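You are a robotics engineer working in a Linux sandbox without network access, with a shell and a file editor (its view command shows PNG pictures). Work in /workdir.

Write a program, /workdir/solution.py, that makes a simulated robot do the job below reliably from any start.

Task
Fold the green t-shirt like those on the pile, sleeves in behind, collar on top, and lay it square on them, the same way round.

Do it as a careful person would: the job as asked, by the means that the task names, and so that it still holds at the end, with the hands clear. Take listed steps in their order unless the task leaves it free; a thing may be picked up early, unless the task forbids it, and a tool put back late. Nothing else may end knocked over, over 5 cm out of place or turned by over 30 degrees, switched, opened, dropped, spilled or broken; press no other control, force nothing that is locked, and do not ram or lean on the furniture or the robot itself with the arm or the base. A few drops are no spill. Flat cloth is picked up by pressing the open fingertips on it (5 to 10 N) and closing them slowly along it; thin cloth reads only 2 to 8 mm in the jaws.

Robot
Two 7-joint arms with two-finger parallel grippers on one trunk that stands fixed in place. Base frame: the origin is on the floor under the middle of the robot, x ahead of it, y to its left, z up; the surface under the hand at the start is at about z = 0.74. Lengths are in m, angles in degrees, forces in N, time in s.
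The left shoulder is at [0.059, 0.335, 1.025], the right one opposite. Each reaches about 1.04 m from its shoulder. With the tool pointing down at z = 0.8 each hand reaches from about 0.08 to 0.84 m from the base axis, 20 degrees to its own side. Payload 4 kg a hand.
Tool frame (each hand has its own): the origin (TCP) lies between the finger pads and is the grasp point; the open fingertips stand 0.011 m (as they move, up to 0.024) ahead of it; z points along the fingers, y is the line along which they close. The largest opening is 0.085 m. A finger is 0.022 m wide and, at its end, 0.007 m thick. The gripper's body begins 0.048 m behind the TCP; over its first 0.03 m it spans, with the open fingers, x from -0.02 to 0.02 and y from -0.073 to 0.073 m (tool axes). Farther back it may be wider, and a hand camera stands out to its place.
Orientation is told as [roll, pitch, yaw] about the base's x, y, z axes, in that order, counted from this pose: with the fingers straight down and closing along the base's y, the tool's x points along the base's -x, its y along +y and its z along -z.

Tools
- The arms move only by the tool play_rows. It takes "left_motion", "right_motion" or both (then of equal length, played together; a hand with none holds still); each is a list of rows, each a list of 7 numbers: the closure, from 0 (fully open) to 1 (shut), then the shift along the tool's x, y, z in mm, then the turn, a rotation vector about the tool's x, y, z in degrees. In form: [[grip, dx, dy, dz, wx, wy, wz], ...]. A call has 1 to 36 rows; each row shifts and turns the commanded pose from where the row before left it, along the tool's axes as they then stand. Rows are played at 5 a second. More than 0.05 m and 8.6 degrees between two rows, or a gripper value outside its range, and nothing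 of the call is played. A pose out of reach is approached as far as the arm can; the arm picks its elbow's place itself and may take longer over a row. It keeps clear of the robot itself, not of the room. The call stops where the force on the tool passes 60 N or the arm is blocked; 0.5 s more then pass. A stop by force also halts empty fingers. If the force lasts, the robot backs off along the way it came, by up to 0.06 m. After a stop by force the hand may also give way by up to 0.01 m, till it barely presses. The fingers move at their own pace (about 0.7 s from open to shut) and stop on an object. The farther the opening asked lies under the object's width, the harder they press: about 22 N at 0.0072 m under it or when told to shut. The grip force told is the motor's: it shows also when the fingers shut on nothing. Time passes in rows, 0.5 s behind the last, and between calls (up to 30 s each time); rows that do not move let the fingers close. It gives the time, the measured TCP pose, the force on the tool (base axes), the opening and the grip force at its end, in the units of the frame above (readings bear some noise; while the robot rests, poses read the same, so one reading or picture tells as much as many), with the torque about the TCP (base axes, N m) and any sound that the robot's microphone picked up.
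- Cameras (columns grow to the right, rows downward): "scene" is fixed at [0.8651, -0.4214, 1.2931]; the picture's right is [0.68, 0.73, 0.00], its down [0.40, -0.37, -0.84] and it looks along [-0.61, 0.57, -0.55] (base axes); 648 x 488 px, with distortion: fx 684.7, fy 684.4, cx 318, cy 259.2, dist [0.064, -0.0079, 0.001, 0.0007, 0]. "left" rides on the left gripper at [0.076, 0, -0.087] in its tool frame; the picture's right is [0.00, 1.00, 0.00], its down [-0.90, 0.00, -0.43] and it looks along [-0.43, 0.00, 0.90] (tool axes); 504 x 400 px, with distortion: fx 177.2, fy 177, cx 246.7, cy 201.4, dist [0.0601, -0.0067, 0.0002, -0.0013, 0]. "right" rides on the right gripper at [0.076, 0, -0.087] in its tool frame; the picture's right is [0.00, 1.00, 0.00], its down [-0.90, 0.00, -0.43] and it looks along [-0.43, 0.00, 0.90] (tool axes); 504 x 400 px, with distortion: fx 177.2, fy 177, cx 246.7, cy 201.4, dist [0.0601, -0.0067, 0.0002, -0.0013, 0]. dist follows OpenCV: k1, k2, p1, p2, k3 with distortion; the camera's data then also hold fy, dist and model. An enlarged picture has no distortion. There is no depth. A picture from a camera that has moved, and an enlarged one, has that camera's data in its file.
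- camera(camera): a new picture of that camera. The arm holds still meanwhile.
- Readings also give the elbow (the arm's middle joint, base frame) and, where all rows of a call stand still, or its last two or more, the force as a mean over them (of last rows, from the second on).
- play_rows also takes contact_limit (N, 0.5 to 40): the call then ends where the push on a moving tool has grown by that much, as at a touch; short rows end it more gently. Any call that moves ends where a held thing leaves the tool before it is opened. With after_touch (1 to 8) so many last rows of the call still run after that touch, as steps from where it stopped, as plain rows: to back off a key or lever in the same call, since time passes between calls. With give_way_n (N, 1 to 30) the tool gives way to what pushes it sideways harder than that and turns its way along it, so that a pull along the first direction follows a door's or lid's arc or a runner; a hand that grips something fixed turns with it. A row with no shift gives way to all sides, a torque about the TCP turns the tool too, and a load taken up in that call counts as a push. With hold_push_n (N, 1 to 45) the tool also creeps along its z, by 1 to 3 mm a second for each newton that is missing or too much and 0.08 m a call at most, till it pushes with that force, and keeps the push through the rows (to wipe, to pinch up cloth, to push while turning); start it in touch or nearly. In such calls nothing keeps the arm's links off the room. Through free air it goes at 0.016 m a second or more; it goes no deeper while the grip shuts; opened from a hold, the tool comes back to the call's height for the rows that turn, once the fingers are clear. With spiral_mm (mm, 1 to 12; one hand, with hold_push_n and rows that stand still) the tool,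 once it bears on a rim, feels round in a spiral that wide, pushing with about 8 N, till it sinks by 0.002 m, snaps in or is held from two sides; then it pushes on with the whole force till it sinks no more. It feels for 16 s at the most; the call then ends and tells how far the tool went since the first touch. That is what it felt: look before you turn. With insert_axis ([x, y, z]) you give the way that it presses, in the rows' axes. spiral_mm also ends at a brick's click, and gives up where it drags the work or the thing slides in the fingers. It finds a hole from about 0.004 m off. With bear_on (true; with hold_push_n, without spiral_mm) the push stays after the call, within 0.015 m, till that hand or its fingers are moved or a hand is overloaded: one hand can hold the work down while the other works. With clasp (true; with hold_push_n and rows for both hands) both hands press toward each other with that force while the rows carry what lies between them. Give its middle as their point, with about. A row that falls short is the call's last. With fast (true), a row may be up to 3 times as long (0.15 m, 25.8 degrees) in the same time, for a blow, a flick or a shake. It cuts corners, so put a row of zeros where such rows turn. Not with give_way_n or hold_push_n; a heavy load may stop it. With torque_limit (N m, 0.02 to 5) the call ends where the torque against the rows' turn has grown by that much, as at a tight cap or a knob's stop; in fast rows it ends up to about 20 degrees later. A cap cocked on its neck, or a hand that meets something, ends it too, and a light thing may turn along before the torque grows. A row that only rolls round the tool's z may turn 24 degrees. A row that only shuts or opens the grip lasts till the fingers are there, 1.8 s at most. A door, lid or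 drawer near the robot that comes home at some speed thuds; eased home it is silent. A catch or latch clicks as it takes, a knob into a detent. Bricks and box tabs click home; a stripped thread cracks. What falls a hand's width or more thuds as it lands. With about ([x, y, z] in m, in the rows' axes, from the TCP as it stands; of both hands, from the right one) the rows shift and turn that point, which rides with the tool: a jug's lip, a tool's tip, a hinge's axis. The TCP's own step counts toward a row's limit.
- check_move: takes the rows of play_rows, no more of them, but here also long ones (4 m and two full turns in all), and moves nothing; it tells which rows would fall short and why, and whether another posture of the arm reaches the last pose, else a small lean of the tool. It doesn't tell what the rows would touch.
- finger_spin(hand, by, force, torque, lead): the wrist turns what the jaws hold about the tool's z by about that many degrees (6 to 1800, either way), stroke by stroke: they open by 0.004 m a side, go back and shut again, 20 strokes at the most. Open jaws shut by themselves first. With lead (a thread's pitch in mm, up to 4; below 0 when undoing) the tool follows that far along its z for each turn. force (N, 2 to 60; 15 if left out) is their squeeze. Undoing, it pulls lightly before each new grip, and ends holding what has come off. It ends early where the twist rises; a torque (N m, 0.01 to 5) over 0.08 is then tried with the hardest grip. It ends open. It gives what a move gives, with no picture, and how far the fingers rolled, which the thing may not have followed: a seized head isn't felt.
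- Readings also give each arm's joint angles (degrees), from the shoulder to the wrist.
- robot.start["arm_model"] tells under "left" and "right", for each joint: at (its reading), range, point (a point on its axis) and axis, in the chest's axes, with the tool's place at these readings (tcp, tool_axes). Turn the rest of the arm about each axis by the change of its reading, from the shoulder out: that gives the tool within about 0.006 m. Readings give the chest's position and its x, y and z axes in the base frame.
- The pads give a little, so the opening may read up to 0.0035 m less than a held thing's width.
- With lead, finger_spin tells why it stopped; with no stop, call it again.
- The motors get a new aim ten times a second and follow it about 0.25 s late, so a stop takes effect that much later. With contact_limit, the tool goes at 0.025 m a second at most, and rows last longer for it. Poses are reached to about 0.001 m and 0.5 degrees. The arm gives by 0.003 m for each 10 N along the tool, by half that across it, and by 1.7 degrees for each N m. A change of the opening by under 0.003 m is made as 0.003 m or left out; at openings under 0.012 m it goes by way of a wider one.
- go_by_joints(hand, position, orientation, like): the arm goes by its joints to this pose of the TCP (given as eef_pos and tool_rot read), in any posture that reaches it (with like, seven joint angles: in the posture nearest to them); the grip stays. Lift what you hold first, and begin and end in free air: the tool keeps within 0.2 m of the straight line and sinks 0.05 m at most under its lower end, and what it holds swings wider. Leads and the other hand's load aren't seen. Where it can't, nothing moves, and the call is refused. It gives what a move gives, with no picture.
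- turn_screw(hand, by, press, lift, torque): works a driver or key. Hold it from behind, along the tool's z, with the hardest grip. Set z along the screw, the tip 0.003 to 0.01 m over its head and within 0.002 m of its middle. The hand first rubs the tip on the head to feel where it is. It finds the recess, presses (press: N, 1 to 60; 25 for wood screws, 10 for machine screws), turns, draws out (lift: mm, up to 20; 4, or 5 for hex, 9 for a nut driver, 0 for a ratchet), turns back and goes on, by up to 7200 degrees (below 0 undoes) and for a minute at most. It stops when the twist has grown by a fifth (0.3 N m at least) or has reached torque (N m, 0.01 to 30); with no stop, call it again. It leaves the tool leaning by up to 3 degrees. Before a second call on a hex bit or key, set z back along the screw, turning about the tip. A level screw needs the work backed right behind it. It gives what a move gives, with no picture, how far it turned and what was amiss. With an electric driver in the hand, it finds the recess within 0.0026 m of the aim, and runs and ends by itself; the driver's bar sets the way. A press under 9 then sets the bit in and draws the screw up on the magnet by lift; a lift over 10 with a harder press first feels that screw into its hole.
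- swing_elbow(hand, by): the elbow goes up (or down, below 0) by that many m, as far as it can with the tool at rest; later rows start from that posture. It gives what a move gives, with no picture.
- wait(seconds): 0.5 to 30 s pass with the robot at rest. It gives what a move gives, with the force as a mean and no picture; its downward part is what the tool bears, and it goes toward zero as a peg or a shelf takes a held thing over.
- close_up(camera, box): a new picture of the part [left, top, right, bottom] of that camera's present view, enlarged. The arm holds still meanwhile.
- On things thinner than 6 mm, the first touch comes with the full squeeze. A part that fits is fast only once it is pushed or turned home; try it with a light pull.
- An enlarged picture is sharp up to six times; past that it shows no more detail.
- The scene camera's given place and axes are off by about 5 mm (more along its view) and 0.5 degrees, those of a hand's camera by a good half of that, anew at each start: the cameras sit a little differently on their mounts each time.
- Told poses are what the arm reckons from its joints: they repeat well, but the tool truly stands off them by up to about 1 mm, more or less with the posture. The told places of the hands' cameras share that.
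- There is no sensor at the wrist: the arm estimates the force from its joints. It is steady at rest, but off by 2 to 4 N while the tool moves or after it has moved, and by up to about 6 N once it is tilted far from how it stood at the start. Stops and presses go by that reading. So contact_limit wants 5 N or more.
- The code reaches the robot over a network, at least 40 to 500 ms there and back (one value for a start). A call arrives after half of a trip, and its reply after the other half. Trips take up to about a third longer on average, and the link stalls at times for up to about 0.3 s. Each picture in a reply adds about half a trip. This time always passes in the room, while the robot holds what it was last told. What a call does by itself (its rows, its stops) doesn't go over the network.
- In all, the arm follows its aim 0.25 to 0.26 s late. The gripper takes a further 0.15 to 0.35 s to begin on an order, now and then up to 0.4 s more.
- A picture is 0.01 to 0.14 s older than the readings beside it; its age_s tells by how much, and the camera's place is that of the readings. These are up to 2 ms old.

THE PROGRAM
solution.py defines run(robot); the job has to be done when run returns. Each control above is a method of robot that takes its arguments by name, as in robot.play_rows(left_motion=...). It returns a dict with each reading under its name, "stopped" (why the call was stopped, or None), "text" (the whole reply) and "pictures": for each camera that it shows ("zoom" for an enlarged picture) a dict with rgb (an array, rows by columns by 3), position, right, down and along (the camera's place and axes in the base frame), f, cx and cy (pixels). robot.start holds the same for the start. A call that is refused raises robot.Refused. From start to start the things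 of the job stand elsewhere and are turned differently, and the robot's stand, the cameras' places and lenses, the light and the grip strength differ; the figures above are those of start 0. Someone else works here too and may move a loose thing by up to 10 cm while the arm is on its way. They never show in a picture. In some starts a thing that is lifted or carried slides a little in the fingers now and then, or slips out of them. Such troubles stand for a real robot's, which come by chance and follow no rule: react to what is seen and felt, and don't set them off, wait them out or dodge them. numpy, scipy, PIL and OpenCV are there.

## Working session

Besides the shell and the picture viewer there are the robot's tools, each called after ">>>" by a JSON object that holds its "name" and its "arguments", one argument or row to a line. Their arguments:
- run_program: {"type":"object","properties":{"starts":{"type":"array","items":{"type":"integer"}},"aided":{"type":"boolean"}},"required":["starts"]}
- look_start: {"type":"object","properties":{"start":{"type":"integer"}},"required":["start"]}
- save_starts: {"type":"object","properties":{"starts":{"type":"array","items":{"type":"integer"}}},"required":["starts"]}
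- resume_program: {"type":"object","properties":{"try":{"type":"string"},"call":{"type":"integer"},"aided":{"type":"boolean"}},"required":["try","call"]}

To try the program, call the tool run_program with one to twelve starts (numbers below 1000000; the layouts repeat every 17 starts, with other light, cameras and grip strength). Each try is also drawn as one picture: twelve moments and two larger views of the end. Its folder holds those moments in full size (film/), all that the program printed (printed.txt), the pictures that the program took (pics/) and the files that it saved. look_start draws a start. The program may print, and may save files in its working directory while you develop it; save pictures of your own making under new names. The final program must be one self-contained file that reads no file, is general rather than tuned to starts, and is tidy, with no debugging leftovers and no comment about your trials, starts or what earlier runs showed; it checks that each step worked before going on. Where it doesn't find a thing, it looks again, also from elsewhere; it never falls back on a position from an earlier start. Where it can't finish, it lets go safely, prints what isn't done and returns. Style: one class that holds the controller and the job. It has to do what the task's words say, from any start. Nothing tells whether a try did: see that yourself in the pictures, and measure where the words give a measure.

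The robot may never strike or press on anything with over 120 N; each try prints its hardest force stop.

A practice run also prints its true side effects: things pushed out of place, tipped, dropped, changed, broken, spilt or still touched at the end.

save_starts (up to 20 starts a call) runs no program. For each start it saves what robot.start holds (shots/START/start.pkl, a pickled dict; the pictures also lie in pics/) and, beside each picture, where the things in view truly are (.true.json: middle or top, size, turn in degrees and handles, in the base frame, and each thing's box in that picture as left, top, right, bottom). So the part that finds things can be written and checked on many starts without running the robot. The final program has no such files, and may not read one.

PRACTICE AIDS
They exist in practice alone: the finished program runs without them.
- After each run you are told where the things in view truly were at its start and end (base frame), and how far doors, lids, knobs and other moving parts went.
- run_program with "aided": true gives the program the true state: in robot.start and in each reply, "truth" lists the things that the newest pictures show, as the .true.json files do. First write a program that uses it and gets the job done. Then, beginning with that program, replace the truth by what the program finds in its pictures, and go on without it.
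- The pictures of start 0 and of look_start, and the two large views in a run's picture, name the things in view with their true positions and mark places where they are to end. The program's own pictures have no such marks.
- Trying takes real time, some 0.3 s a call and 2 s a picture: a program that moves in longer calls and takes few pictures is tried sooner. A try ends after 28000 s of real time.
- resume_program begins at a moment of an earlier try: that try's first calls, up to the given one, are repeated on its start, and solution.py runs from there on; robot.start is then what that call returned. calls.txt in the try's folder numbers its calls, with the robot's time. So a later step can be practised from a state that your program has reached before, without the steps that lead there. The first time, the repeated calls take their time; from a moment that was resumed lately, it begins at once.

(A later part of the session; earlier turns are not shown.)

```bash
cd /workdir; ls; ls dev runs 2>/dev/null; cat src/main.py
```

```text
dev
pics
runs
shots
solution.py
src
start0
dev:
base.py
dry.py
e1.py
e10.py
e11.py
e2.py
e3.py
e4.py
e5.py
e6.py
e7.py
e8.py
e9.py
fake.py
final.py
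kdry.py
kin.py
log.py
mont.py
multi.py
one.py
pinches.py
res_stack.py
stages.py
view.py
zoom.py
zoom2.py

runs:
002_start0
003_start0
004_start0
005_start0
006_start0
007_start0
008_start0
009_start0
010_start12
010_start14
010_start2
010_start7
011_start0
012_start1
012_start12
012_start14
012_start16
012_start2
012_start5
012_start7
012_start9
013_start12
013_start16
013_start2
013_start7
014_start12
014_start16
014_start2
014_start7
015_start12
015_start16
015_start2
015_start7
016_start2
017_start2
018_start12
018_start16
018_start2
018_start3
018_start5
018_start7
"""Fold a t-shirt with two arms and lay it square on the pile.

The shirt is hung from its hem corners and turned half round in two quarter turns, spread out
face down, folded at both sides and at the hem, and turned over on to the pile by its last fold.
"""
from contextlib import suppress

import cv2
import numpy as np
from scipy.spatial.transform import Rotation

HANDS = ("left", "right")
SIDE = {"left": 1.0, "right": -1.0}
SHOULDER = {hand: np.array([0.059, 0.335 * SIDE[hand], 1.025]) for hand in HANDS}
UPPER_ARM, FOREARM, WRIST_TO_TIP, TCP_TO_TIP = 0.421, 0.314, 0.334, 0.024
TOOL_DOWN = np.diag([-1.0, 1.0, -1.0])
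FULL_OPENING = 0.085

TABLE = 0.74
LOOK_HEIGHT = 1.146
TURN_X = 0.61
CELL = 0.002
GRID_X, GRID_Y = np.meshgrid(np.arange(0.1, 1.1, CELL), np.arange(-0.7, 0.8, CELL), indexing="ij")

SHIRT_LENGTH, HEM_SPAN, SLEEVE_SPAN = 0.645, 0.455, 0.58
P = dict(fl0=35, fl1=10, nl0=20, nl1=30, back=0.28, wl=0.3, fs=60, ns=35, el=0.3, hl=45, arch=0.5, gap=0.135, roll=38, depth=0.042, over=0.04, end=0.002)


class ShirtFolder:
    """A pose is [x, y, z, yaw, lean_x, lean_y, grip]: the place of the shut fingertips, the turn
    about the vertical, the way and the degrees that the tool points off the vertical, the closure.
    A step that goes wrong raises RuntimeError."""

    def __init__(self, robot):
        self.robot = robot
        self.state = robot.start
        self.aim = {hand: self.measured(hand) for hand in HANDS}

    # ------------------------------------------------------------------ geometry

    @staticmethod
    def unit(degrees):
        return np.array([np.cos(np.radians(degrees)), np.sin(np.radians(degrees))])

    @staticmethod
    def bearing(vector):
        return np.degrees(np.arctan2(vector[1], vector[0]))

    @staticmethod
    def wrapped(degrees, period=360):
        return (degrees + period / 2) % period - period / 2

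    @staticmethod
    def axes(pose):
        lean = Rotation.from_rotvec([pose[5], -pose[4], 0.0], degrees=True)
        return (lean * Rotation.from_euler("z", pose[3], degrees=True)).as_matrix() @ TOOL_DOWN

    def slant(self, axes, yaw_near):
        """The yaw and lean of a pose with these tool axes."""
        along = axes[:, 2]
        lean = np.degrees(np.arccos(np.clip(-along[2], -1, 1))) * self.unit(self.bearing(along))
        upright = Rotation.from_rotvec([-lean[1], lean[0], 0.0], degrees=True).as_matrix() @ axes
        return np.array([yaw_near + self.wrapped(self.bearing(-upright[:, 0]) - yaw_near), *lean])

    def turned(self, vector, degrees):
        cos, sin = self.unit(degrees)
        return np.array([cos * vector[0] - sin * vector[1], sin * vector[0] + cos * vector[1]])

    # ------------------------------------------------------------------ arms

    def tool(self, hand):
        turn = Rotation.from_euler("xyz", self.state[hand + "_tool_rot"], degrees=True)
        return np.array(self.state[hand + "_eef_pos"], float), turn.as_matrix() @ TOOL_DOWN

    def measured(self, hand):
        tcp, axes = self.tool(hand)
        yaw = self.bearing(tcp - SHOULDER[hand]) + SIDE[hand] * (180 - self.state[hand + "_joint angles"][6])
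        opening = self.state[hand + "_grip_width"]
        return np.array([*(tcp + TCP_TO_TIP * axes[:, 2]), *self.slant(axes, yaw),
                         1.0 if opening < 0.02 else self.closure(opening)])

    @staticmethod
    def closure(opening):
        return max(0.0, 1 - opening / FULL_OPENING)

    def pose(self, hand, xy, z, yaw=None, lean=(0, 0), grip=None):
        now = self.aim[hand]
        return np.array([xy[0], xy[1], z, now[3] if yaw is None else yaw, *lean, now[6] if grip is None else grip])

    def within_reach(self, hand, pose, toward=None):
        """The pose with its lean changed as far as the arm needs to get there."""
        way = self.unit(self.bearing(pose[:3] - SHOULDER[hand]) if toward is None else toward)
        extra = np.arange(-30, 90.0, 0.5)
        leans = pose[4:6] + extra[:, None] * way
        tilt = np.radians(np.linalg.norm(leans, axis=1, keepdims=True)) + 1e-9
        along = np.hstack([np.radians(leans) / tilt * np.sin(tilt), -np.cos(tilt)])
        wrist = pose[:3] - WRIST_TO_TIP * along - SHOULDER[hand]
        span = np.linalg.norm(wrist, axis=1)
        bend = np.arccos(np.clip((FOREARM ** 2 + span ** 2 - UPPER_ARM ** 2) / (2 * FOREARM * span), -1, 1))
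        rise = np.arcsin(wrist[:, 2] / span) - bend
        level = wrist[:, :2] / np.linalg.norm(wrist[:, :2], axis=1, keepdims=True)
        forearm = np.column_stack([level * np.cos(rise)[:, None], np.sin(rise)])
        wrist_angle = np.degrees(np.arccos(np.clip((forearm * along).sum(axis=1), -1, 1)))
        miss = np.abs(span - np.clip(span, 0.28, 0.718)) + np.maximum(wrist_angle - 100, 0) / 200
        return np.array([*pose[:4], *leans[np.argmin(miss + 1e-5 * np.abs(extra))], pose[6]])

    def track(self, start, goal, step, least):
        """Evenly spaced poses from start to goal, as few as the limits of a row allow."""
        shares = np.linspace(0, 1, 25)
        dense = {hand: np.array([self.within_reach(hand, start[hand] + share * (goal[hand] - start[hand]))
                                 for share in shares]) for hand in goal}
        effort = np.full(len(shares) - 1, 1e-6)
        for poses in dense.values():
            change = np.diff(poses, axis=0)
            effort = np.maximum(effort, np.linalg.norm(change[:, :3], axis=1) / step)
            effort = np.maximum(effort, np.linalg.norm(change[:, 3:6], axis=1) / 8.0)
        spent = np.r_[0, np.cumsum(effort)]
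        marks = np.linspace(0, spent[-1], max(least, int(np.ceil(spent[-1]))) + 1)[1:]
        return [{hand: np.array([np.interp(mark, spent, column) for column in dense[hand].T]) for hand in goal}
                for mark in marks]

    def rows(self, hand, poses):
        tcp, axes = self.tool(hand)
        rows = []
        for pose in poses:
            wanted = self.axes(pose)
            shift = axes.T @ (pose[:3] - TCP_TO_TIP * wanted[:, 2] - tcp)
            turn = Rotation.from_matrix(axes.T @ wanted).as_rotvec(degrees=True)
            shift *= 0.0495 / max(np.linalg.norm(shift), 0.0495)
            turn *= 8.5 / max(np.linalg.norm(turn), 8.5)
            rows.append([float(np.clip(pose[6], 0, 1)), *(1000 * shift).tolist(), *turn.tolist()])
            tcp, axes = tcp + axes @ shift, axes @ Rotation.from_rotvec(turn, degrees=True).as_matrix()
        return rows

    def move(self, *ways, **options):
        """Go through the ways. Each holds a pose per hand, and maybe 'step' (m a row) or 'rows'."""
        hands = [hand for hand in HANDS if any(hand in way for way in ways)]
        goal = {hand: self.aim[hand] for hand in hands}
        path = []
        for way in ways:
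            start, goal = goal, {hand: way.get(hand, goal[hand]) for hand in hands}
            path += self.track(start, goal, way.get("step", 0.045), way.get("rows", 1))
        for first in range(0, len(path), 36):
            part = path[first:first + 36]
            motions = {hand + "_motion": self.rows(hand, [poses[hand] for poses in part]) for hand in hands}
            self.state = self.robot.play_rows(**motions, **options)
            short = max(np.linalg.norm(self.measured(hand)[:3] - part[-1][hand][:3]) for hand in hands)
            if options or self.state["stopped"] or short > 0.02:
                for hand in hands:
                    self.aim[hand] = np.r_[self.measured(hand)[:6], part[-1][hand][6]]
                if not options:
                    raise RuntimeError(self.state["stopped"] or "an arm fell short of its way")
                return
        self.aim.update(goal)

    def joints(self, hand, pose, swing):
        """The joint angles for a pose, with the elbow swung outward from its highest place by that angle."""
        mirror = np.diag([1.0, SIDE[hand], 1.0])
        tool = mirror @ self.axes(pose) @ mirror
        wrist = mirror @ (pose[:3] - SHOULDER[hand]) - WRIST_TO_TIP * tool[:, 2]
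        span = np.linalg.norm(wrist)
        lift = np.arccos(np.clip((UPPER_ARM ** 2 + span ** 2 - FOREARM ** 2) / (2 * UPPER_ARM * span), -1, 1))
        hinge = np.cross([0, 0, 1], wrist)
        hinge = Rotation.from_rotvec(-swing * wrist / span, degrees=True).apply(hinge / np.linalg.norm(hinge))
        upper = Rotation.from_rotvec(-lift * hinge).apply(wrist / span)
        shoulder = Rotation.from_matrix(np.column_stack([np.cross(hinge, upper), hinge, upper]))
        elbow = np.degrees(np.arccos(np.clip(upper @ (wrist - UPPER_ARM * upper) / FOREARM, -1, 1)))
        hand_turn = (shoulder * Rotation.from_euler("y", elbow, degrees=True)).inv() * Rotation.from_matrix(tool)
        first, last = (turn.as_euler("ZYZ", degrees=True) for turn in (shoulder, hand_turn))
        return np.r_[-first[0], first[1:], elbow, last[:2], self.wrapped(last[2] + 180)]

    def set_elbow(self, hand, swing=5):
        """Rows let the posture drift; this puts it right while the hand stays in free air."""
        pose = self.within_reach(hand, self.aim[hand])
        like = self.joints(hand, pose, swing)
        if np.abs(like - self.state[hand + "_joint angles"]).max() > 20:
            axes = self.axes(pose)
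            with suppress(self.robot.Refused):
                self.state = self.robot.go_by_joints(
                    hand=hand, position=(pose[:3] - TCP_TO_TIP * axes[:, 2]).tolist(), like=like.tolist(),
                    orientation=Rotation.from_matrix(axes @ TOOL_DOWN).as_euler("xyz", degrees=True).tolist())

    def shifted(self, hands, by=(0, 0, 0), grip=None, **pace):
        """A way that takes the hands on by the same shift."""
        way = {hand: self.aim[hand] + np.r_[by, 0, 0, 0, 0] for hand in hands}
        if grip is not None:
            for pose in way.values():
                pose[6] = grip
        return {**way, **pace}

    def pair(self, centre, z, turn, span, yaws, **pace):
        """A way with the hands a span apart, their line turned from the left-right one."""
        half = self.unit(90 + turn) * span / 2
        return {**{hand: self.pose(hand, np.add(centre, SIDE[hand] * half), z, yaws[hand] + turn) for hand in HANDS},
                **pace}

    # ------------------------------------------------------------------ handling cloth

    def grasp(self, hand, xy, closing, opening, lean=0.0, yaw=None, toward=None):
        """The pose with both open fingertips on the table round xy, closing along that bearing."""
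        outward = self.bearing(xy - SHOULDER[hand][:2]) if toward is None else toward
        toward = outward + self.wrapped(closing + 90 - outward, 180)
        camera_up = toward + 180 * SIDE[hand]
        yaw = camera_up if yaw is None else yaw + self.wrapped(camera_up - yaw, 180)
        pose = self.pose(hand, xy, TABLE, yaw, lean * self.unit(toward), self.closure(opening))
        pose = self.within_reach(hand, pose, toward)
        tilt = np.radians(np.linalg.norm(pose[4:6]))
        pose[:3] += 0.010 * np.r_[np.sin(tilt) * self.unit(toward), np.sin(tilt)]
        return pose

    @staticmethod
    def above(grasps, height, **pace):
        return {**{hand: pose + [0, 0, height, 0, 0, 0, 0] for hand, pose in grasps.items()}, **pace}

    def pinch(self, grasps, sweeps=None, clearance=0.006):
        """Press the open fingertips on the cloth and close them, shifting each hand by its sweep."""
        self.move(self.above(grasps, 0.05), self.above(grasps, clearance, step=0.025))
        shut = self.shifted(grasps, grip=1.0, rows=3)
        for hand, sweep in (sweeps or {}).items():
            shut[hand][:2] += sweep
        self.move(self.shifted(grasps, rows=3), shut, hold_push_n=7)
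        self.check_hold(grasps)

    def check_hold(self, hands):
        for hand in hands:
            if self.state[hand + "_grip_width"] < 0.001:
                raise RuntimeError(f"the {hand} hand holds no cloth")

    def let_go(self, strokes):
        """Open the fingers and stroke the cloth that stood between them flat, each hand by its shift."""
        grip = self.closure(0.03)
        ways = [{hand: np.r_[self.aim[hand][:3] + np.r_[share * stroke, rise], self.aim[hand][3:6], grip]
                 for hand, stroke in strokes.items()} for share, rise in ((0, 0), (1, 0.004), (1.2, 0.08))]
        self.move(ways[0], {**ways[1], "step": 0.015}, {**ways[2], "step": 0.03})

    def turn_flap(self, marks, outward, askew, upright, rise, arch):
        """Carry the pinched flap over the fold line, which passes through each hand's mark.
        A hand that pinches askew turns to its mirror image, and gives up that share of its lean."""
        start = {hand: self.aim[hand] for hand in marks}
        ways = []
        for share in np.linspace(0, 1, 11)[1:]:
            done = (1 - np.cos(np.pi * share)) / 2
            way = {"step": 0.035}
            for hand, pose in start.items():
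                radius, twist = (pose[:2] - marks[hand]) @ outward, -2 * askew[hand] * done
                lean = (1 - upright[hand] * done) * (pose[4:6] if upright[hand] else self.turned(pose[4:6], twist))
                way[hand] = self.pose(hand, pose[:2] - 2 * radius * done * outward,
                                      pose[2] + rise * share + arch * radius * np.sin(np.pi * share),
                                      pose[3] + twist, lean)
            ways.append(way)
        self.move(*ways)
        self.check_hold(marks)
        self.let_go({hand: -0.035 * self.turned(outward, -askew[hand]) for hand in marks})

    # ------------------------------------------------------------------ eyes

    def picture(self, hand):
        return self.robot.camera(camera=hand)["pictures"][hand]

    @staticmethod
    def top_view(pictures, z):
        """The plane at height z seen from above, in colours relative to the table's white.
        Each cell comes from the nearest camera that sees it past the fingers; unseen ones are 0."""
        view = np.zeros(GRID_X.shape + (3,), np.float32)
        nearest = np.full(GRID_X.shape, np.inf)
        for picture in pictures:
            rgb = cv2.GaussianBlur(np.asarray(picture["rgb"], np.float32), (0, 0), 0.8)
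            brightness = rgb.sum(axis=2)
            rgb /= np.median(rgb[brightness >= np.percentile(brightness, 85)], axis=0)
< truncated lines 349-421 >
...tre = self.points(self.garment_at(self.top_view(pictures, TABLE), (0.5, 0.0))).mean(axis=0)
        view = self.top_view(pictures + [self.picture_over(centre + (0, 0.3))], TABLE + 0.006)
        found = sorted(self.garments(view), key=np.count_nonzero)[-2:]
        if len(found) < 2:
            raise RuntimeError("the shirt and the pile are not both in sight")
        shirt, pile = sorted(found, key=lambda mask: GRID_Y[mask].mean())
        centre = self.points(shirt).mean(axis=0)
        self.pile_at = self.points(pile).mean(axis=0)
        covered = cv2.dilate(shirt.astype(np.uint8), np.ones((9, 9), np.uint8)) > 0
        bare = (view.min(axis=2) > 0.55) & (view.min(axis=2) > 0.8 * view.max(axis=2))
        lane = np.abs(GRID_Y[0] - centre[1]) < 0.2
        off_table = ((bare | shirt)[:, lane].mean(axis=1) < 0.5) & (GRID_X[:, 0] < centre[0])
        edge = GRID_X[off_table, 0].max(initial=GRID_X.min())
        self.collar_x = max(edge, 0.25)
        self.middle_x = max(edge + 0.26, 0.53)
        clutter = (~bare & ~covered & view.any(axis=2)).astype(np.uint8)
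        clutter = cv2.morphologyEx(clutter, cv2.MORPH_OPEN, np.ones((7, 7), np.uint8)) > 0
        band = (GRID_X > self.collar_x + 0.06) & (GRID_X < self.collar_x + 0.25)
        left = np.percentile(GRID_Y[pile], 0.5)
        right = GRID_Y[clutter & band & (GRID_Y < centre[1])].max(initial=left - SLEEVE_SPAN - 0.1)
        self.room = (right, left)
        self.middle_y = min((left + right) / 2 - 0.015, left - SLEEVE_SPAN / 2 - 0.045)
        return self.points(shirt)

    def quarter_turn(self, shirt):
        """Hang the shirt from its hem corners and set it down with the hem toward the left."""
        corners = {hand: self.corner(shirt, (1, SIDE[hand])) for hand in HANDS}
        turn = self.bearing(corners["left"] - corners["right"]) - 90
        spots = {hand: corners[hand] - 0.014 * self.unit(turn) - 0.02 * SIDE[hand] * self.unit(turn + 90)
                 for hand in HANDS}
        yaws = {"left": 270, "right": -90}
        grasps = {hand: self.grasp(hand, spots[hand], turn, 0.045, yaw=yaws[hand]) for hand in HANDS}
        self.move(self.above(grasps, 0.15))
        self.pinch(grasps)
        centre, top = (spots["left"] + spots["right"]) / 2, TABLE + SHIRT_LENGTH + 0.01
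        x, y, span = self.middle_x, max(-0.13, self.room[0] + 0.17), HEM_SPAN - 0.025
        self.move(self.shifted(HANDS, (0, 0, 0.05), step=0.02),
                  self.pair((TURN_X, centre[1]), 1.08, 0, span - 0.01, yaws),
                  *[self.pair((TURN_X, centre[1] + share * (y - centre[1])), top, -90 * share, span, yaws)
                    for share in np.linspace(0, 1, 7)])
        self.check_hold(HANDS)
        ways = [self.pair((x, y + shift), TABLE + height, -90, span, yaws)
                for shift, height in ((-0.03, 0.55), (0.0, 0.2), (0.18, 0.025), (0.21, 0.012))]
        for way in ways[2:]:
            way["right"][4:6] = 15 * self.unit(55)
        self.move(*ways)
        self.let_go({hand: np.zeros(2) for hand in HANDS})
        return x, y + 0.1

    def spread(self, heap):
        """Take the hem corners with the other hands, turn on, and lay the shirt out with its collar near."""
        corners = {"left": self.corner(heap, (-0.7, 1)), "right": self.corner(heap, (0.7, 1))}
        grasps = {"left": self.grasp("left", corners["left"] + (0.015, -0.014), 15, 0.045, yaw=285),
                  "right": self.grasp("right", corners["right"] + (-0.016, -0.014), 145, 0.045)}
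        yaws = {hand: grasps[hand][3] - 90 for hand in HANDS}
        self.move({"left": self.pose("left", (grasps["left"][0], grasps["left"][1] + 0.1), 0.95, 200),
                   "right": self.pose("right", (0.65, grasps["right"][1] - 0.2), 0.95, -120)}, self.above(grasps, 0.1))
        self.pinch(grasps)
        top, span = TABLE + SHIRT_LENGTH, np.linalg.norm(self.aim["left"][:2] - self.aim["right"][:2]) - 0.008
        high, start = np.array([TURN_X, 0.03]), np.array([self.collar_x - 0.005, self.middle_y])
        self.move(self.shifted(HANDS, (0, 0, 0.05), step=0.02), self.pair(high, 1.08, 90, span - 0.01, yaws),
                  *[self.pair(high + share * ((0.5, self.middle_y) - high), top, 90 - 90 * share, span - 0.01, yaws)
                    for share in np.linspace(0, 1, 7)],
                  self.pair(start + (0.05, 0), top, 0, span, yaws, step=0.035), self.pair(start, top, 0, span, yaws, rows=4))
        self.check_hold(HANDS)
        self.move(*[self.pair(start + (ahead, 0), TABLE + height, 0, span, yaws)
                    for ahead, height in ((0.0, 0.58), (0.3, 0.29), (0.55, 0.04), (0.595, 0.015))])
        self.check_hold(HANDS)
        self.let_go({hand: np.zeros(2) for hand in HANDS})

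    def measure_spread(self, shirt):
        """The middle line and the places to pinch on the shirt that lies open."""
        collar = shirt[:, 0].min()
        middle, along, width = self.sides(shirt, collar + 0.32, collar + 0.54)
        across = self.turned(along, 90)
        shape = {"middle": middle, "along": along, "across": across, "hem": {}, "sleeve": {}}
        for hand, limit in zip(HANDS, (self.room[1] - 0.055, self.room[0] + 0.042)):
            side = SIDE[hand]
            hem = self.edge_at(shirt, middle, along, side * (width / 2 - 0.025))
            shape["hem"][hand] = middle + (hem - 0.022) * along + side * (width / 2 - 0.022) * across
            tip = self.corner(shirt[shirt[:, 0] < collar + 0.25], side * across - 0.45 * along)
            aside = (tip - middle) @ across - side * max(0.026, side * (tip[1] - limit))
            shape["sleeve"][hand] = middle + (0.026 - self.edge_at(shirt, middle, -along, -aside)) * along + aside * across
        return shape

    def fold_side(self, far, shape, width):
        """Fold the side of the hand `far` in: that hand takes the hem corner, the other the sleeve."""
        near, side = HANDS[far == "left"], SIDE[far]
        along, outward = shape["along"], side * shape["across"]
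        askew = 50 * side
        closing = {far: self.bearing(outward), near: self.bearing(outward) + askew}
        held = {far: shape["hem"][far], near: shape["sleeve"][far]}
        sweeps = {hand: -0.018 * self.unit(closing[hand]) for hand in HANDS}
        crossing = np.interp(side * held[near][1], (0.12, 0.42), (0, 1))
        leans = {far: P["fl0"] + P["fl1"] * crossing, near: P["nl0"] + P["nl1"] * crossing}
        grasps = {hand: self.grasp(hand, held[hand] - sweeps[hand], closing[hand], 0.036, leans[hand]) for hand in HANDS}
        waiting = grasps[near] + np.r_[-P["back"] * outward, 0.1, 0, 0, 0, 0]
        waiting[4:6] *= P["wl"]
        self.move({**self.above(grasps, 0.1), near: waiting})
        self.set_elbow(far, P["fs"])
        self.set_elbow(near, P["ns"])
        self.move(self.above(grasps, 0.06))
        self.pinch(grasps, sweeps)
        marks = {far: shape["middle"] + (width / 2 - 0.006) * outward, near: shape["middle"] + (width / 2 + 0.014) * outward}
        self.turn_flap(marks, outward, {far: 0, near: askew}, {far: 0, near: 1 - P["el"]}, 0.012, 0.65)
        self.move({far: self.pose(far, (0.7, self.middle_y + 0.2 * side), 0.95),
                   near: self.pose(near, (0.42, self.middle_y - 0.15 * side), 0.9)})

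    def fold_hem(self, strip, length):
        """Fold the hem of the narrow strip up toward the collar."""
        middle, along, _ = self.sides(strip, strip[:, 0].min() + 0.08, strip[:, 0].max() - 0.06)
        inside = min(self.edge_at(strip, middle, along, aside) for aside in np.linspace(-0.08, 0.08, 9)) - 0.026
        grasps, sweeps, askew = {}, {}, {}
        for hand in HANDS:
            held = middle + inside * along + 0.08 * SIDE[hand] * self.turned(along, 90)
            depth = self.edge_at(strip, middle, along, 0.1 * SIDE[hand]) - inside
            for askew[hand] in SIDE[hand] * np.arange(15, 60, 5):
                closing = self.bearing(along) + askew[hand]
                opening = min((depth + 0.012) / self.unit(askew[hand])[0], 0.075)
                sweeps[hand] = -opening / 2 * self.unit(closing)
                grasps[hand] = self.grasp(hand, held - sweeps[hand], closing, opening, toward=closing - 90 * SIDE[hand])
                if np.linalg.norm(grasps[hand][4:6]) < P["hl"]:
                    break
        self.move(self.above(grasps, 0.12))
        self.pinch(grasps, sweeps, 0.012)
        mark = middle + (((strip - middle) @ along).min() + length + 0.004) * along
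        self.turn_flap({hand: mark for hand in HANDS}, along, askew, {hand: 0 for hand in HANDS}, 0.018, P["arch"])

    def outline(self, mask):
        """A folded shirt's centre, direction, length and width."""
        points = self.points(mask)
        near, far = points[:, 0].min(), points[:, 0].max()
        middle, along, width = self.sides(points, near + 0.04, far - 0.07)
        reach = (points - middle) @ along
        near, far = np.percentile(reach, 0.5) - CELL, reach.max()
        return {"centre": middle + (near + far) / 2 * along, "along": along, "length": far - near, "width": width}

    def print_centre(self, view, mask):
        """The middle of the light print on a shirt, or None where none shows."""
        inside = cv2.erode(mask.astype(np.uint8), np.ones((15, 15), np.uint8)) > 0
        light = inside & (view[..., 0] > 0.2 + np.median(view[mask, 0]))
        return self.points(light).mean(axis=0) if light.sum() * CELL ** 2 > 0.0005 else None

    def picture_over(self, xy):
        self.move({"left": self.pose("left", (xy[0] - 0.045, xy[1]), LOOK_HEIGHT, 180, grip=1.0)})
        return self.picture("left")

    def measure_pile(self):
        """The pile's outline, and its height from how its print shifts between two places of the camera."""
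        pictures, marks = [], []
        for aside in (-0.12, 0.0):
            pictures.append(self.picture_over(self.pile_at + (0, aside)))
            view = self.top_view(pictures[-1:], TABLE)
            mask = self.garment_at(view, self.pile_at + (0, 0.05))
            self.pile_at = self.points(mask).mean(axis=0)
            marks.append(self.print_centre(view, mask))
        if marks[0] is None or marks[1] is None:
            raise RuntimeError("the top of the pile is not in sight")
        base = np.subtract(pictures[1]["position"], pictures[0]["position"])[:2]
        shift = (marks[0] - marks[1]) @ base / (base @ base)
        top = TABLE + (pictures[1]["position"][2] - TABLE) * shift / (1 + shift)
        pile = self.outline(self.garment_at(self.top_view(pictures[-1:], top - 0.006), self.pile_at))
        return {**pile, "top": top}

    def carrying(self, centre, z, turn, **pace):
        """A way with both hands on the fold. They keep their roll against it, so that it stays
        straight, and pitch about it as far as the right arm needs to get there."""
        way = self.pair(centre, z, turn, P["gap"], {"left": 90, "right": -90}, **pace)
        for pitch in range(0, 90, 2):
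            axes = {hand: Rotation.from_euler("ZY", (turn, -share * pitch), degrees=True).as_matrix()
                    @ self.axes([0, 0, 0, way[hand][3] - turn, 0, roll])
                    for hand, share, roll in (("left", 0.35, 0), ("right", 1, P["roll"]))}
            if np.linalg.norm(way["right"][:3] - WRIST_TO_TIP * axes["right"][:, 2] - SHOULDER["right"]) < 0.716:
                break
        for hand in HANDS:
            way[hand][3:6] = self.slant(axes[hand], way[hand][3])
        return way

    def edge_at(self, points, middle, along, aside):
        """How far the shape reaches along that direction, in a lane that far left of its middle."""
        lane = np.abs((points - middle) @ self.turned(along, 90) - aside) < 0.012
        if not lane.any():
            raise RuntimeError("the shirt has not the shape it should have")
        return ((points[lane] - middle) @ along).max()

    def stack(self, mask, pile):
        """Lift the folded shirt by its fold and lay it on the pile, collar first."""
        packet, depth = self.outline(mask), P["depth"]
        along, turn = packet["along"], self.bearing(packet["along"])
        reach = min(self.edge_at(self.points(mask), packet["centre"], along, side * P["gap"] / 2) for side in (1, -1))
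        held, hang = packet["centre"] + (reach - depth) * along, packet["length"] / 2 + reach - 0.008
        sweep = -(depth + 0.018) / 2 * along
        way = self.carrying(held - sweep, TABLE + 0.003, turn)
        grasps = {hand: np.r_[way[hand][:6], self.closure(depth + 0.018)] for hand in HANDS}
        self.move({hand: grasps[hand] + [0, 0.08 * SIDE[hand], 0.15, 0, 0, 0, 0] for hand in HANDS})
        self.pinch(grasps, {hand: sweep for hand in HANDS}, clearance=0.012)
        top = pile["top"]
        high = top + hang + 0.035
        self.move(self.carrying(held, TABLE + 0.05, turn, step=0.015),
                  *[self.carrying(held - back * along, z, turn)
                    for back, z in ((0.085, TABLE + 0.2), (0.19, TABLE + hang), (0.19, high))])
        self.check_hold(HANDS)
        along, turn = pile["along"], self.bearing(pile["along"])
        end = pile["centre"] - ((hang + 0.037) / 2 - 0.037 + P["end"]) * along
        beyond = end + (hang + P["over"]) * along
        self.move(self.carrying((beyond[0] - 0.15, beyond[1] - 0.22), high, turn, step=0.03),
                  self.carrying(beyond - 0.02 * along, high, turn, step=0.025), self.carrying(beyond, high, turn, rows=3))
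        self.check_hold(HANDS)
        self.move(*[self.carrying(end + (share * hang + 0.015) * along, top + share * hang + 0.018, turn, step=0.025)
                    for share in np.linspace(0.95, 0.1, 6)], self.carrying(end, top + 0.02, turn, step=0.015))
        self.let_go({hand: -0.03 * along for hand in HANDS})
        self.move({"left": self.pose("left", pile["centre"], 1.0), "right": self.pose("right", (0.45, -0.1), 1.0)})

    def look_at_shirt(self, xy=None, z=TABLE + 0.006):
        xy = (self.collar_x + 0.3, self.middle_y) if xy is None else xy
        view = self.top_view(self.survey(xy), z)
        view[GRID_Y > self.room[1] - 0.004] = 0
        return self.garment_at(view, xy)

    def work(self):
        shirt = self.find_things()
        heap_at = self.quarter_turn(shirt)
        self.spread(self.points(self.look_at_shirt(heap_at)))
        for hand in HANDS:
            shape = self.measure_spread(self.points(self.look_at_shirt())) if hand == "left" else shape
            self.fold_side(hand, shape, 0.279)
            mask = self.look_at_shirt()
        self.fold_hem(self.points(mask), 0.33)
        packet = self.look_at_shirt((self.collar_x + 0.2, self.middle_y), TABLE + 0.015)
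        pile = self.measure_pile()
        self.stack(packet, pile)
        view = self.top_view([self.picture_over(pile["centre"])], pile["top"] + 0.018)
        return self.outline(self.garment_at(view, pile["centre"]))


def run(robot):
    ShirtFolder(robot).work()
```

```bash
cd /workdir; cat dev/log.py; cat dev/final.py; cat dev/stages.py; cat dev/kdry.py; cat dev/res_stack.py; cat dev/pinches.py
```

```text
import pickle, time, traceback, functools
T0 = time.time()
LOG = open("log.txt", "w", buffering=1)
def say(*a):
    print(*a, file=LOG)
def short(v):
    if isinstance(v, dict): return {k: short(x) for k, x in v.items()}
    if isinstance(v, (np.ndarray, list, tuple)) and np.size(v) < 12: return np.round(np.asarray(v, float), 3).tolist()
    if isinstance(v, (float, np.floating)): return round(float(v), 3)
    return v if not isinstance(v, np.ndarray) else v.shape

class Logged(ShirtFolder):
    views = 0
    calls = 0
    stage = ""
    def move(self, *ways, **options):
        import inspect
        who = inspect.stack()[1].function
        try:
            return super().move(*ways, **options)
        finally:
            s = self.state
            say("%s t=%.1f real=%.0f" % (who, s["time"], time.time() - T0), (s["stopped"] or "")[:150], [l[:200] for l in s["text"].split("\n") if "reach" in l or "sound" in l or "clear" in l] or "")
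            for h in HANDS:
                m = self.measured(h)
                say("    ", h[0].upper(), np.round(m[:3], 3), np.round(m[3:6]).astype(int), "F", s[h + "_contact_force"], "w%.4f" % s[h + "_grip_width"], np.round(s[h + "_joint angles"]).astype(int))
            if who == "stack" and s["left_grip_width"] < 0.02:
                self.robot.camera(camera="scene")
    def picture(self, hand):
        r = self.robot.camera(camera=hand)
        if hand == "left": self.views += 1
        pickle.dump({"pic": r["pictures"][hand], "truth": r.get("truth")}, open("v%d_%s.pkl" % (self.views, hand), "wb"))
        tr = r.get("truth") or []
        self.true = {t["name"]: t for t in (tr["things"] if isinstance(tr, dict) else tr)}
        t = self.true.get("green t-shirt")
        if t and hand == "left": say("  view", self.views, "own", t["own_corners"], "neck", t["neck"], "mid", t["centre"], "top", t["top_z"])
        return r["pictures"][hand]
for name in ("find_things", "measure_spread", "outline", "measure_pile"):
    def wrap(name):
        def f(self, *a, **k):
            r = getattr(ShirtFolder, name)(self, *a, **k)
            say("  ==", name, short(r))
            return r
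        return f
    if hasattr(ShirtFolder, name): setattr(Logged, name, wrap(name))
def run(robot):
    Logged(robot).work()

"""final.py RUN [RUN..]: last picture over the pile, with the bare pile's outline (white) from the picture before."""
import sys; sys.path[:0]=['/workdir/dev','/workdir/src']
from view import *
import glob, json, os, re
def pics(run):
    out=[]
    for f in sorted(glob.glob(f'{run}/pics/*_left.json')):
        j=json.load(open(f)); j=j.get('camera',j)
        p={k:(np.array(v,float) if isinstance(v,list) else v) for k,v in j.items()}; p['rgb']=cv2.imread(f[:-4]+'png')[...,::-1]; p['name']=os.path.basename(f)
        out.append(p)
    return out
def mask(im):
    im=cv2.GaussianBlur(im.astype('f4'),(0,0),1.5); w=np.percentile(im.reshape(-1,3),93,axis=0); b,g,r=np.moveaxis(im/w,2,0)
    m=((g-r>0.09*(g+r+0.25))&(g>b)).astype('u1'); c,_=cv2.findContours(m,cv2.RETR_EXTERNAL,cv2.CHAIN_APPROX_NONE)
    return max(c,key=cv2.contourArea)
if __name__=='__main__':
    runs=[r for a in sys.argv[1:] for r in sorted(glob.glob(f'/workdir/runs/{a}*'))]
    ims=[]; res=0.0011
    for r in runs:
        P=pics(r); last=P[-1]; c=last['position'][:2]+(-0.031,0)
        prev=[p for p in P[:-1] if np.linalg.norm(p['position'][:2]-last['position'][:2])<0.05]
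        if not prev: print(r,'no pile picture'); continue
        kw=dict(xr=(c[0]-0.23,c[0]+0.23),yr=(c[1]-0.2,c[1]+0.2),res=res,grid=False)
        a=ortho(prev[-1],0.774,**kw); b=ortho(last,0.795,**kw); ca,cb=mask(a),mask(b)
        b=np.clip((b/np.percentile(b,95))**0.7*240,0,255).astype('u1')
        cv2.drawContours(b,[ca],0,(255,255,255),1)
        (x,y),(w,h),t=cv2.minAreaRect(ca)
        if t>45: t-=90
        if t<-45: t+=90
        R=np.array([[np.cos(np.radians(t)),np.sin(np.radians(t))],[-np.sin(np.radians(t)),np.cos(np.radians(t))]])
        A=(ca[:,0]-(x,y))@R.T*res*1000; B=(cb[:,0]-(x,y))@R.T*res*1000
        d=[A[:,0].min()-B[:,0].min(),B[:,0].max()-A[:,0].max(),A[:,1].min()-B[:,1].min(),B[:,1].max()-A[:,1].max()]
        txt='L%+d R%+d far%+d near%+d'%tuple(d); txt2='%dx%d (%dx%d)'%(*np.ptp(B,axis=0),*np.ptp(A,axis=0))
        name=os.path.basename(r); print(name,txt,txt2)
        for i,s in enumerate((name+' '+txt2,txt)): cv2.putText(b,s,(3,14+i*395),0,.45,(0,0,255),1,cv2.LINE_AA)
        ims.append(b[:415,:360])
    cols=min(4,len(ims)) if len(ims)!=6 else 3
    while len(ims)%cols: ims.append(ims[0]*0)
    cv2.imwrite('/workdir/pics/f.png',np.vstack([np.hstack(ims[k:k+cols]) for k in range(0,len(ims),cols)]))
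"""stages.py RUN tag:x0:x1:halfwidth[:z] ... : one row per tag, one column per start"""
import sys; sys.path.insert(0,'/workdir/dev')
from view import *
import glob, os
runs=[os.path.basename(r) for r in sorted(glob.glob(f'/workdir/runs/{sys.argv[1]}*'))]
W=min(380,1560//len(runs)); rows=[]
for a in sys.argv[2:]:
    t,*b=a.split(':'); b=list(map(float,b)); z=b[3] if len(b)>3 else 0.75; res=2*b[2]/W; row=[]
    for r in runs:
        f=f'/workdir/runs/{r}/{t}_left.pkl'; H=int((b[1]-b[0])/res)-1
        if not os.path.exists(f): row.append(np.zeros((H,W-1,3),'u1')); continue
        d=pickle.load(open(f,'rb')); y=d['pic']['position'][1]-0.124+0.008
        im=both(r,t,xr=b[:2],yr=(y-b[2],y+b[2]),res=res,z=z,grid=False)
        tr=d.get('truth') or []
        for th in (tr['things'] if isinstance(tr,dict) else tr):
            if th['name']=='green t-shirt':
                for c in th['own_corners']+[th['neck']]: cv2.circle(im,(int((y+b[2]-c[1])/res),int((b[1]-c[0])/res)),2,(0,0,255),-1)
        row.append(im[:H,:W-1])
    rows.append(np.hstack(row))
cv2.imwrite('/workdir/pics/o.png',np.vstack(rows))
import sys; sys.path[:0]=['/workdir/src','/workdir/dev']
import json, glob
import main; from main import *
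from fake import Fake
class K(ShirtFolder):
    def picture(self,hand): return None
    def move(self,*w,**o):
        try: super().move(*w)
        except RuntimeError as e: self.robot.stat[self.robot.stage]['err']=9
        if VERBOSE: print(self.robot.stage,*[(np.round(self.measured(h)[:3],3).tolist(),np.round(self.state[h+'_joint angles']).astype(int).tolist()) for h in HANDS])
def rect(x0,x1,y0,y1): return ShirtFolder.points((GRID_X>x0)&(GRID_X<x1)&(GRID_Y>y0)&(GRID_Y<y1))
def one(s):
    th={}
    for f in glob.glob(f'/workdir/shots/{s}/pics/*.true.json'):
        for t in json.load(open(f))['things']: th[t['name']]=t
    gx,gy=th['small martini glass']['centre'][:2]; edge=gx-0.362; yp=gy+0.821
    B,A=[np.array(c[:2]) for c in th['green t-shirt']['own_corners'][:2]]
    r=Fake(s); k=K(r)
    k.survey((0.52,0)); k.picture_over(np.array(th['green t-shirt']['centre'][:2])+(0,0.3))
    k.room=(yp-0.785,yp-0.135); k.collar_x=c=max(edge,0.25); k.middle_x=max(edge+0.26,0.53); k.middle_y=m=yp-0.475; k.pile_at=np.array([edge+0.218,yp])
    r.stage='quarter'; x,y=k.quarter_turn(np.array([A+(0.01,0),B+(0.02,0)])); k.survey((x,y))
    r.stage='spread'; k.spread(rect(x-.23,x+.23,y-.1,y+.125)); k.survey((c+.3,m))
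    shape=k.measure_spread(np.vstack([rect(c,c+.605,m-.237,m+.237),rect(c+.1,c+.2,m-.29,m+.29)]))
    for h in HANDS:
        r.stage='side '+h; k.fold_side(h,shape,.279); k.survey((c+.3,m))
    r.stage='hem'; k.fold_hem(rect(c,c+.615,m-.14,m+.14),.33); k.survey((c+.2,m))
    r.stage='look'; k.picture_over(k.pile_at-(0,.12)); k.picture_over(k.pile_at)
    r.stage='stack'; k.stack((GRID_X>c)&(GRID_X<c+.33)&(abs(GRID_Y-m)<.137),{"centre":k.pile_at,"along":np.array([1.,0]),"length":.35,"width":.27,"top":.779})
    k.picture_over(k.pile_at)
    for st in r.stat.values(): st['wall']=yp+0.175-st.pop('ymax'); st['board']=st.pop('ymin')-(yp-0.9)
    if TRACE:
        for t in [t for t in r.trace if t[0]==TRACE][::4]: print(*t[1:])
    return r.stat,r.t
for a in [a for a in sys.argv if '=' in a]:
    main.P[a.split('=')[0]]=float(a.split('=')[1]); sys.argv.remove(a)
TRACE=None
if sys.argv[-1][0]=='@': TRACE=sys.argv.pop()[1:].replace('_',' ')
VERBOSE=False
if __name__=='__main__':
    starts=[int(a) for a in sys.argv[1:]] or [7,12,2,16,0,9,6]
    from multiprocessing import Pool
    res=Pool(2).map(one,starts)
    for stage in ([TRACE] if TRACE else res[0][0]):
        out=[]
        for key,f in (('err',max),('clear',min),('cam',min),('q4',max),('q6lo',min),('q6hi',max),('q7',max),('q3',max),('wall',min),('low',min)):
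            v,s=f((r[0][stage][key],s) for r,s in zip(res,starts)); out.append('%s %s(%d)'%(key,('%.0f' if key[0]=='q' else '%.3f')%v,s))
        print('%-10s'%stage,*out)
    print('time',[round(r[1]) for r in res])

def run(robot):
    k = Logged(robot)
    k.find_things()
    packet = k.look_at_shirt((k.collar_x + 0.2, k.middle_y), TABLE + 0.015)
    pile = k.measure_pile()
    k.stack(packet, pile)
    view = k.top_view([k.picture_over(pile["centre"])], pile["top"] + 0.018)
    k.outline(k.garment_at(view, pile["centre"]))
import sys,glob,re
for r in sorted(glob.glob(f'/workdir/runs/{sys.argv[1]}*')):
    L=open(r+'/log.txt').read().split('\n'); out=[]; n=0
    for i,l in enumerate(L):
        f=lambda s:'%.0f/%.1f'%(1000*(float(s.split('[')[1].split(']')[0].split()[2])-0.74),1000*float(re.search(r'w([\d.]+)',s).group(1)))
        w=lambda s:'%.1f'%(1000*float(re.search(r'w([\d.]+)',s).group(1)))
        if l.startswith('pinch') and float(w(L[i+1]))<20: out.append('| '+f(L[i+1])+' '+f(L[i+2]))
        if l.startswith('let_go'):
            j=max(k for k in range(i) if L[k].startswith('     L') ); out.append('>'+w(L[j])+' '+w(L[j+1]))
    print(r.split('/')[-1],*out)
```

```bash
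cd /workdir; sed -n 278,365p src/main.py
```

```text
            column, row = across + picture["cx"], down + picture["cy"]
            seen = (column > 1) & (column < rgb.shape[1] - 2) & (row > 1) & (row < rgb.shape[0] - 2)
            seen &= (r2 < 3.6) & (down < 0.6 * np.abs(across))
            distance = np.where(seen, np.linalg.norm(rays[..., :2], axis=2), np.inf)
            better = distance < nearest
            view[better] = cv2.remap(rgb, column.astype(np.float32), row.astype(np.float32), cv2.INTER_LINEAR)[better]
            nearest[better] = distance[better]
        return view

    @staticmethod
    def green(view):
        red, green, blue = np.moveaxis(view, 2, 0)
        mask = (green - red > 0.09 * (green + red + 0.25)) & (green > blue) & (green > 0.12)
        return cv2.morphologyEx(mask.astype(np.uint8), cv2.MORPH_OPEN, np.ones((3, 3), np.uint8))

    def garments(self, view):
        """The filled masks of the green things in view."""
        mask = cv2.morphologyEx(self.green(view), cv2.MORPH_CLOSE, np.ones((3, 3), np.uint8))
        contours, _ = cv2.findContours(mask, cv2.RETR_EXTERNAL, cv2.CHAIN_APPROX_NONE)
        return [cv2.drawContours(np.zeros_like(mask), [contour], 0, 1, -1) > 0
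                for contour in contours if cv2.contourArea(contour) * CELL ** 2 > 0.008]

    def garment_at(self, view, xy):
        """The mask of the green thing that lies most about that place."""
        near = np.hypot(GRID_X - xy[0], GRID_Y - xy[1]) < 0.2
        found = [mask for mask in self.garments(view) if (mask & near).any()]
        if not found:
            raise RuntimeError("no shirt in sight")
        return max(found, key=lambda mask: (mask & near).sum())

    @staticmethod
    def points(mask):
        return np.column_stack([GRID_X[mask], GRID_Y[mask]])

    @staticmethod
    def corner(points, direction):
        """The tip of the shape in that direction."""
        reach = points @ (np.asarray(direction) / np.linalg.norm(direction))
        return points[reach > reach.max() - 0.002].mean(axis=0)

    def sides(self, points, first, last):
        """A long shape's middle line (a point on it, its direction) and width between two values of x."""
        xs = np.arange(first, last, 0.01)
        slices = [points[np.abs(points[:, 0] - x) < CELL, 1] for x in xs]
        if len(xs) < 3 or min(map(len, slices)) == 0:
            raise RuntimeError("the shirt has not the shape it should have")
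        left, right = np.array([[ys.max(), ys.min()] for ys in slices]).T
        slope, offset = np.polyfit(xs, (left + right) / 2, 1)
        along = self.unit(self.bearing((1, slope)))
        return np.array([xs.mean(), offset + slope * xs.mean()]), along, np.median(left - right) * along[0] + CELL

    def survey(self, xy):
        """Pictures from both hands, high up to either side of that place."""
        self.move({hand: self.pose(hand, (xy[0], xy[1] + 0.2 * SIDE[hand]), LOOK_HEIGHT, 90 * SIDE[hand], grip=1.0)
                   for hand in HANDS})
        for hand in HANDS:
            self.set_elbow(hand)
        return [self.picture(hand) for hand in HANDS]

    # ------------------------------------------------------------------ the job

    def find_things(self):
        """Find the shirt, the pile, the table's near edge and the free room beside the pile."""
        pictures = self.survey((0.52, 0.0))
        centre = self.points(self.garment_at(self.top_view(pictures, TABLE), (0.5, 0.0))).mean(axis=0)
        view = self.top_view(pictures + [self.picture_over(centre + (0, 0.3))], TABLE + 0.006)
        found = sorted(self.garments(view), key=np.count_nonzero)[-2:]
        if len(found) < 2:
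            raise RuntimeError("the shirt and the pile are not both in sight")
        shirt, pile = sorted(found, key=lambda mask: GRID_Y[mask].mean())
        centre = self.points(shirt).mean(axis=0)
        self.pile_at = self.points(pile).mean(axis=0)
        covered = cv2.dilate(shirt.astype(np.uint8), np.ones((9, 9), np.uint8)) > 0
        bare = (view.min(axis=2) > 0.55) & (view.min(axis=2) > 0.8 * view.max(axis=2))
        lane = np.abs(GRID_Y[0] - centre[1]) < 0.2
        off_table = ((bare | shirt)[:, lane].mean(axis=1) < 0.5) & (GRID_X[:, 0] < centre[0])
        edge = GRID_X[off_table, 0].max(initial=GRID_X.min())
        self.collar_x = max(edge, 0.25)
        self.middle_x = max(edge + 0.26, 0.53)
        clutter = (~bare & ~covered & view.any(axis=2)).astype(np.uint8)
        clutter = cv2.morphologyEx(clutter, cv2.MORPH_OPEN, np.ones((7, 7), np.uint8)) > 0
        band = (GRID_X > self.collar_x + 0.06) & (GRID_X < self.collar_x + 0.25)
        left = np.percentile(GRID_Y[pile], 0.5)
        right = GRID_Y[clutter & band & (GRID_Y < centre[1])].max(initial=left - SLEEVE_SPAN - 0.1)
        self.room = (right, left)
        self.middle_y = min((left + right) / 2 - 0.015, left - SLEEVE_SPAN / 2 - 0.045)
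        return self.points(shirt)
```

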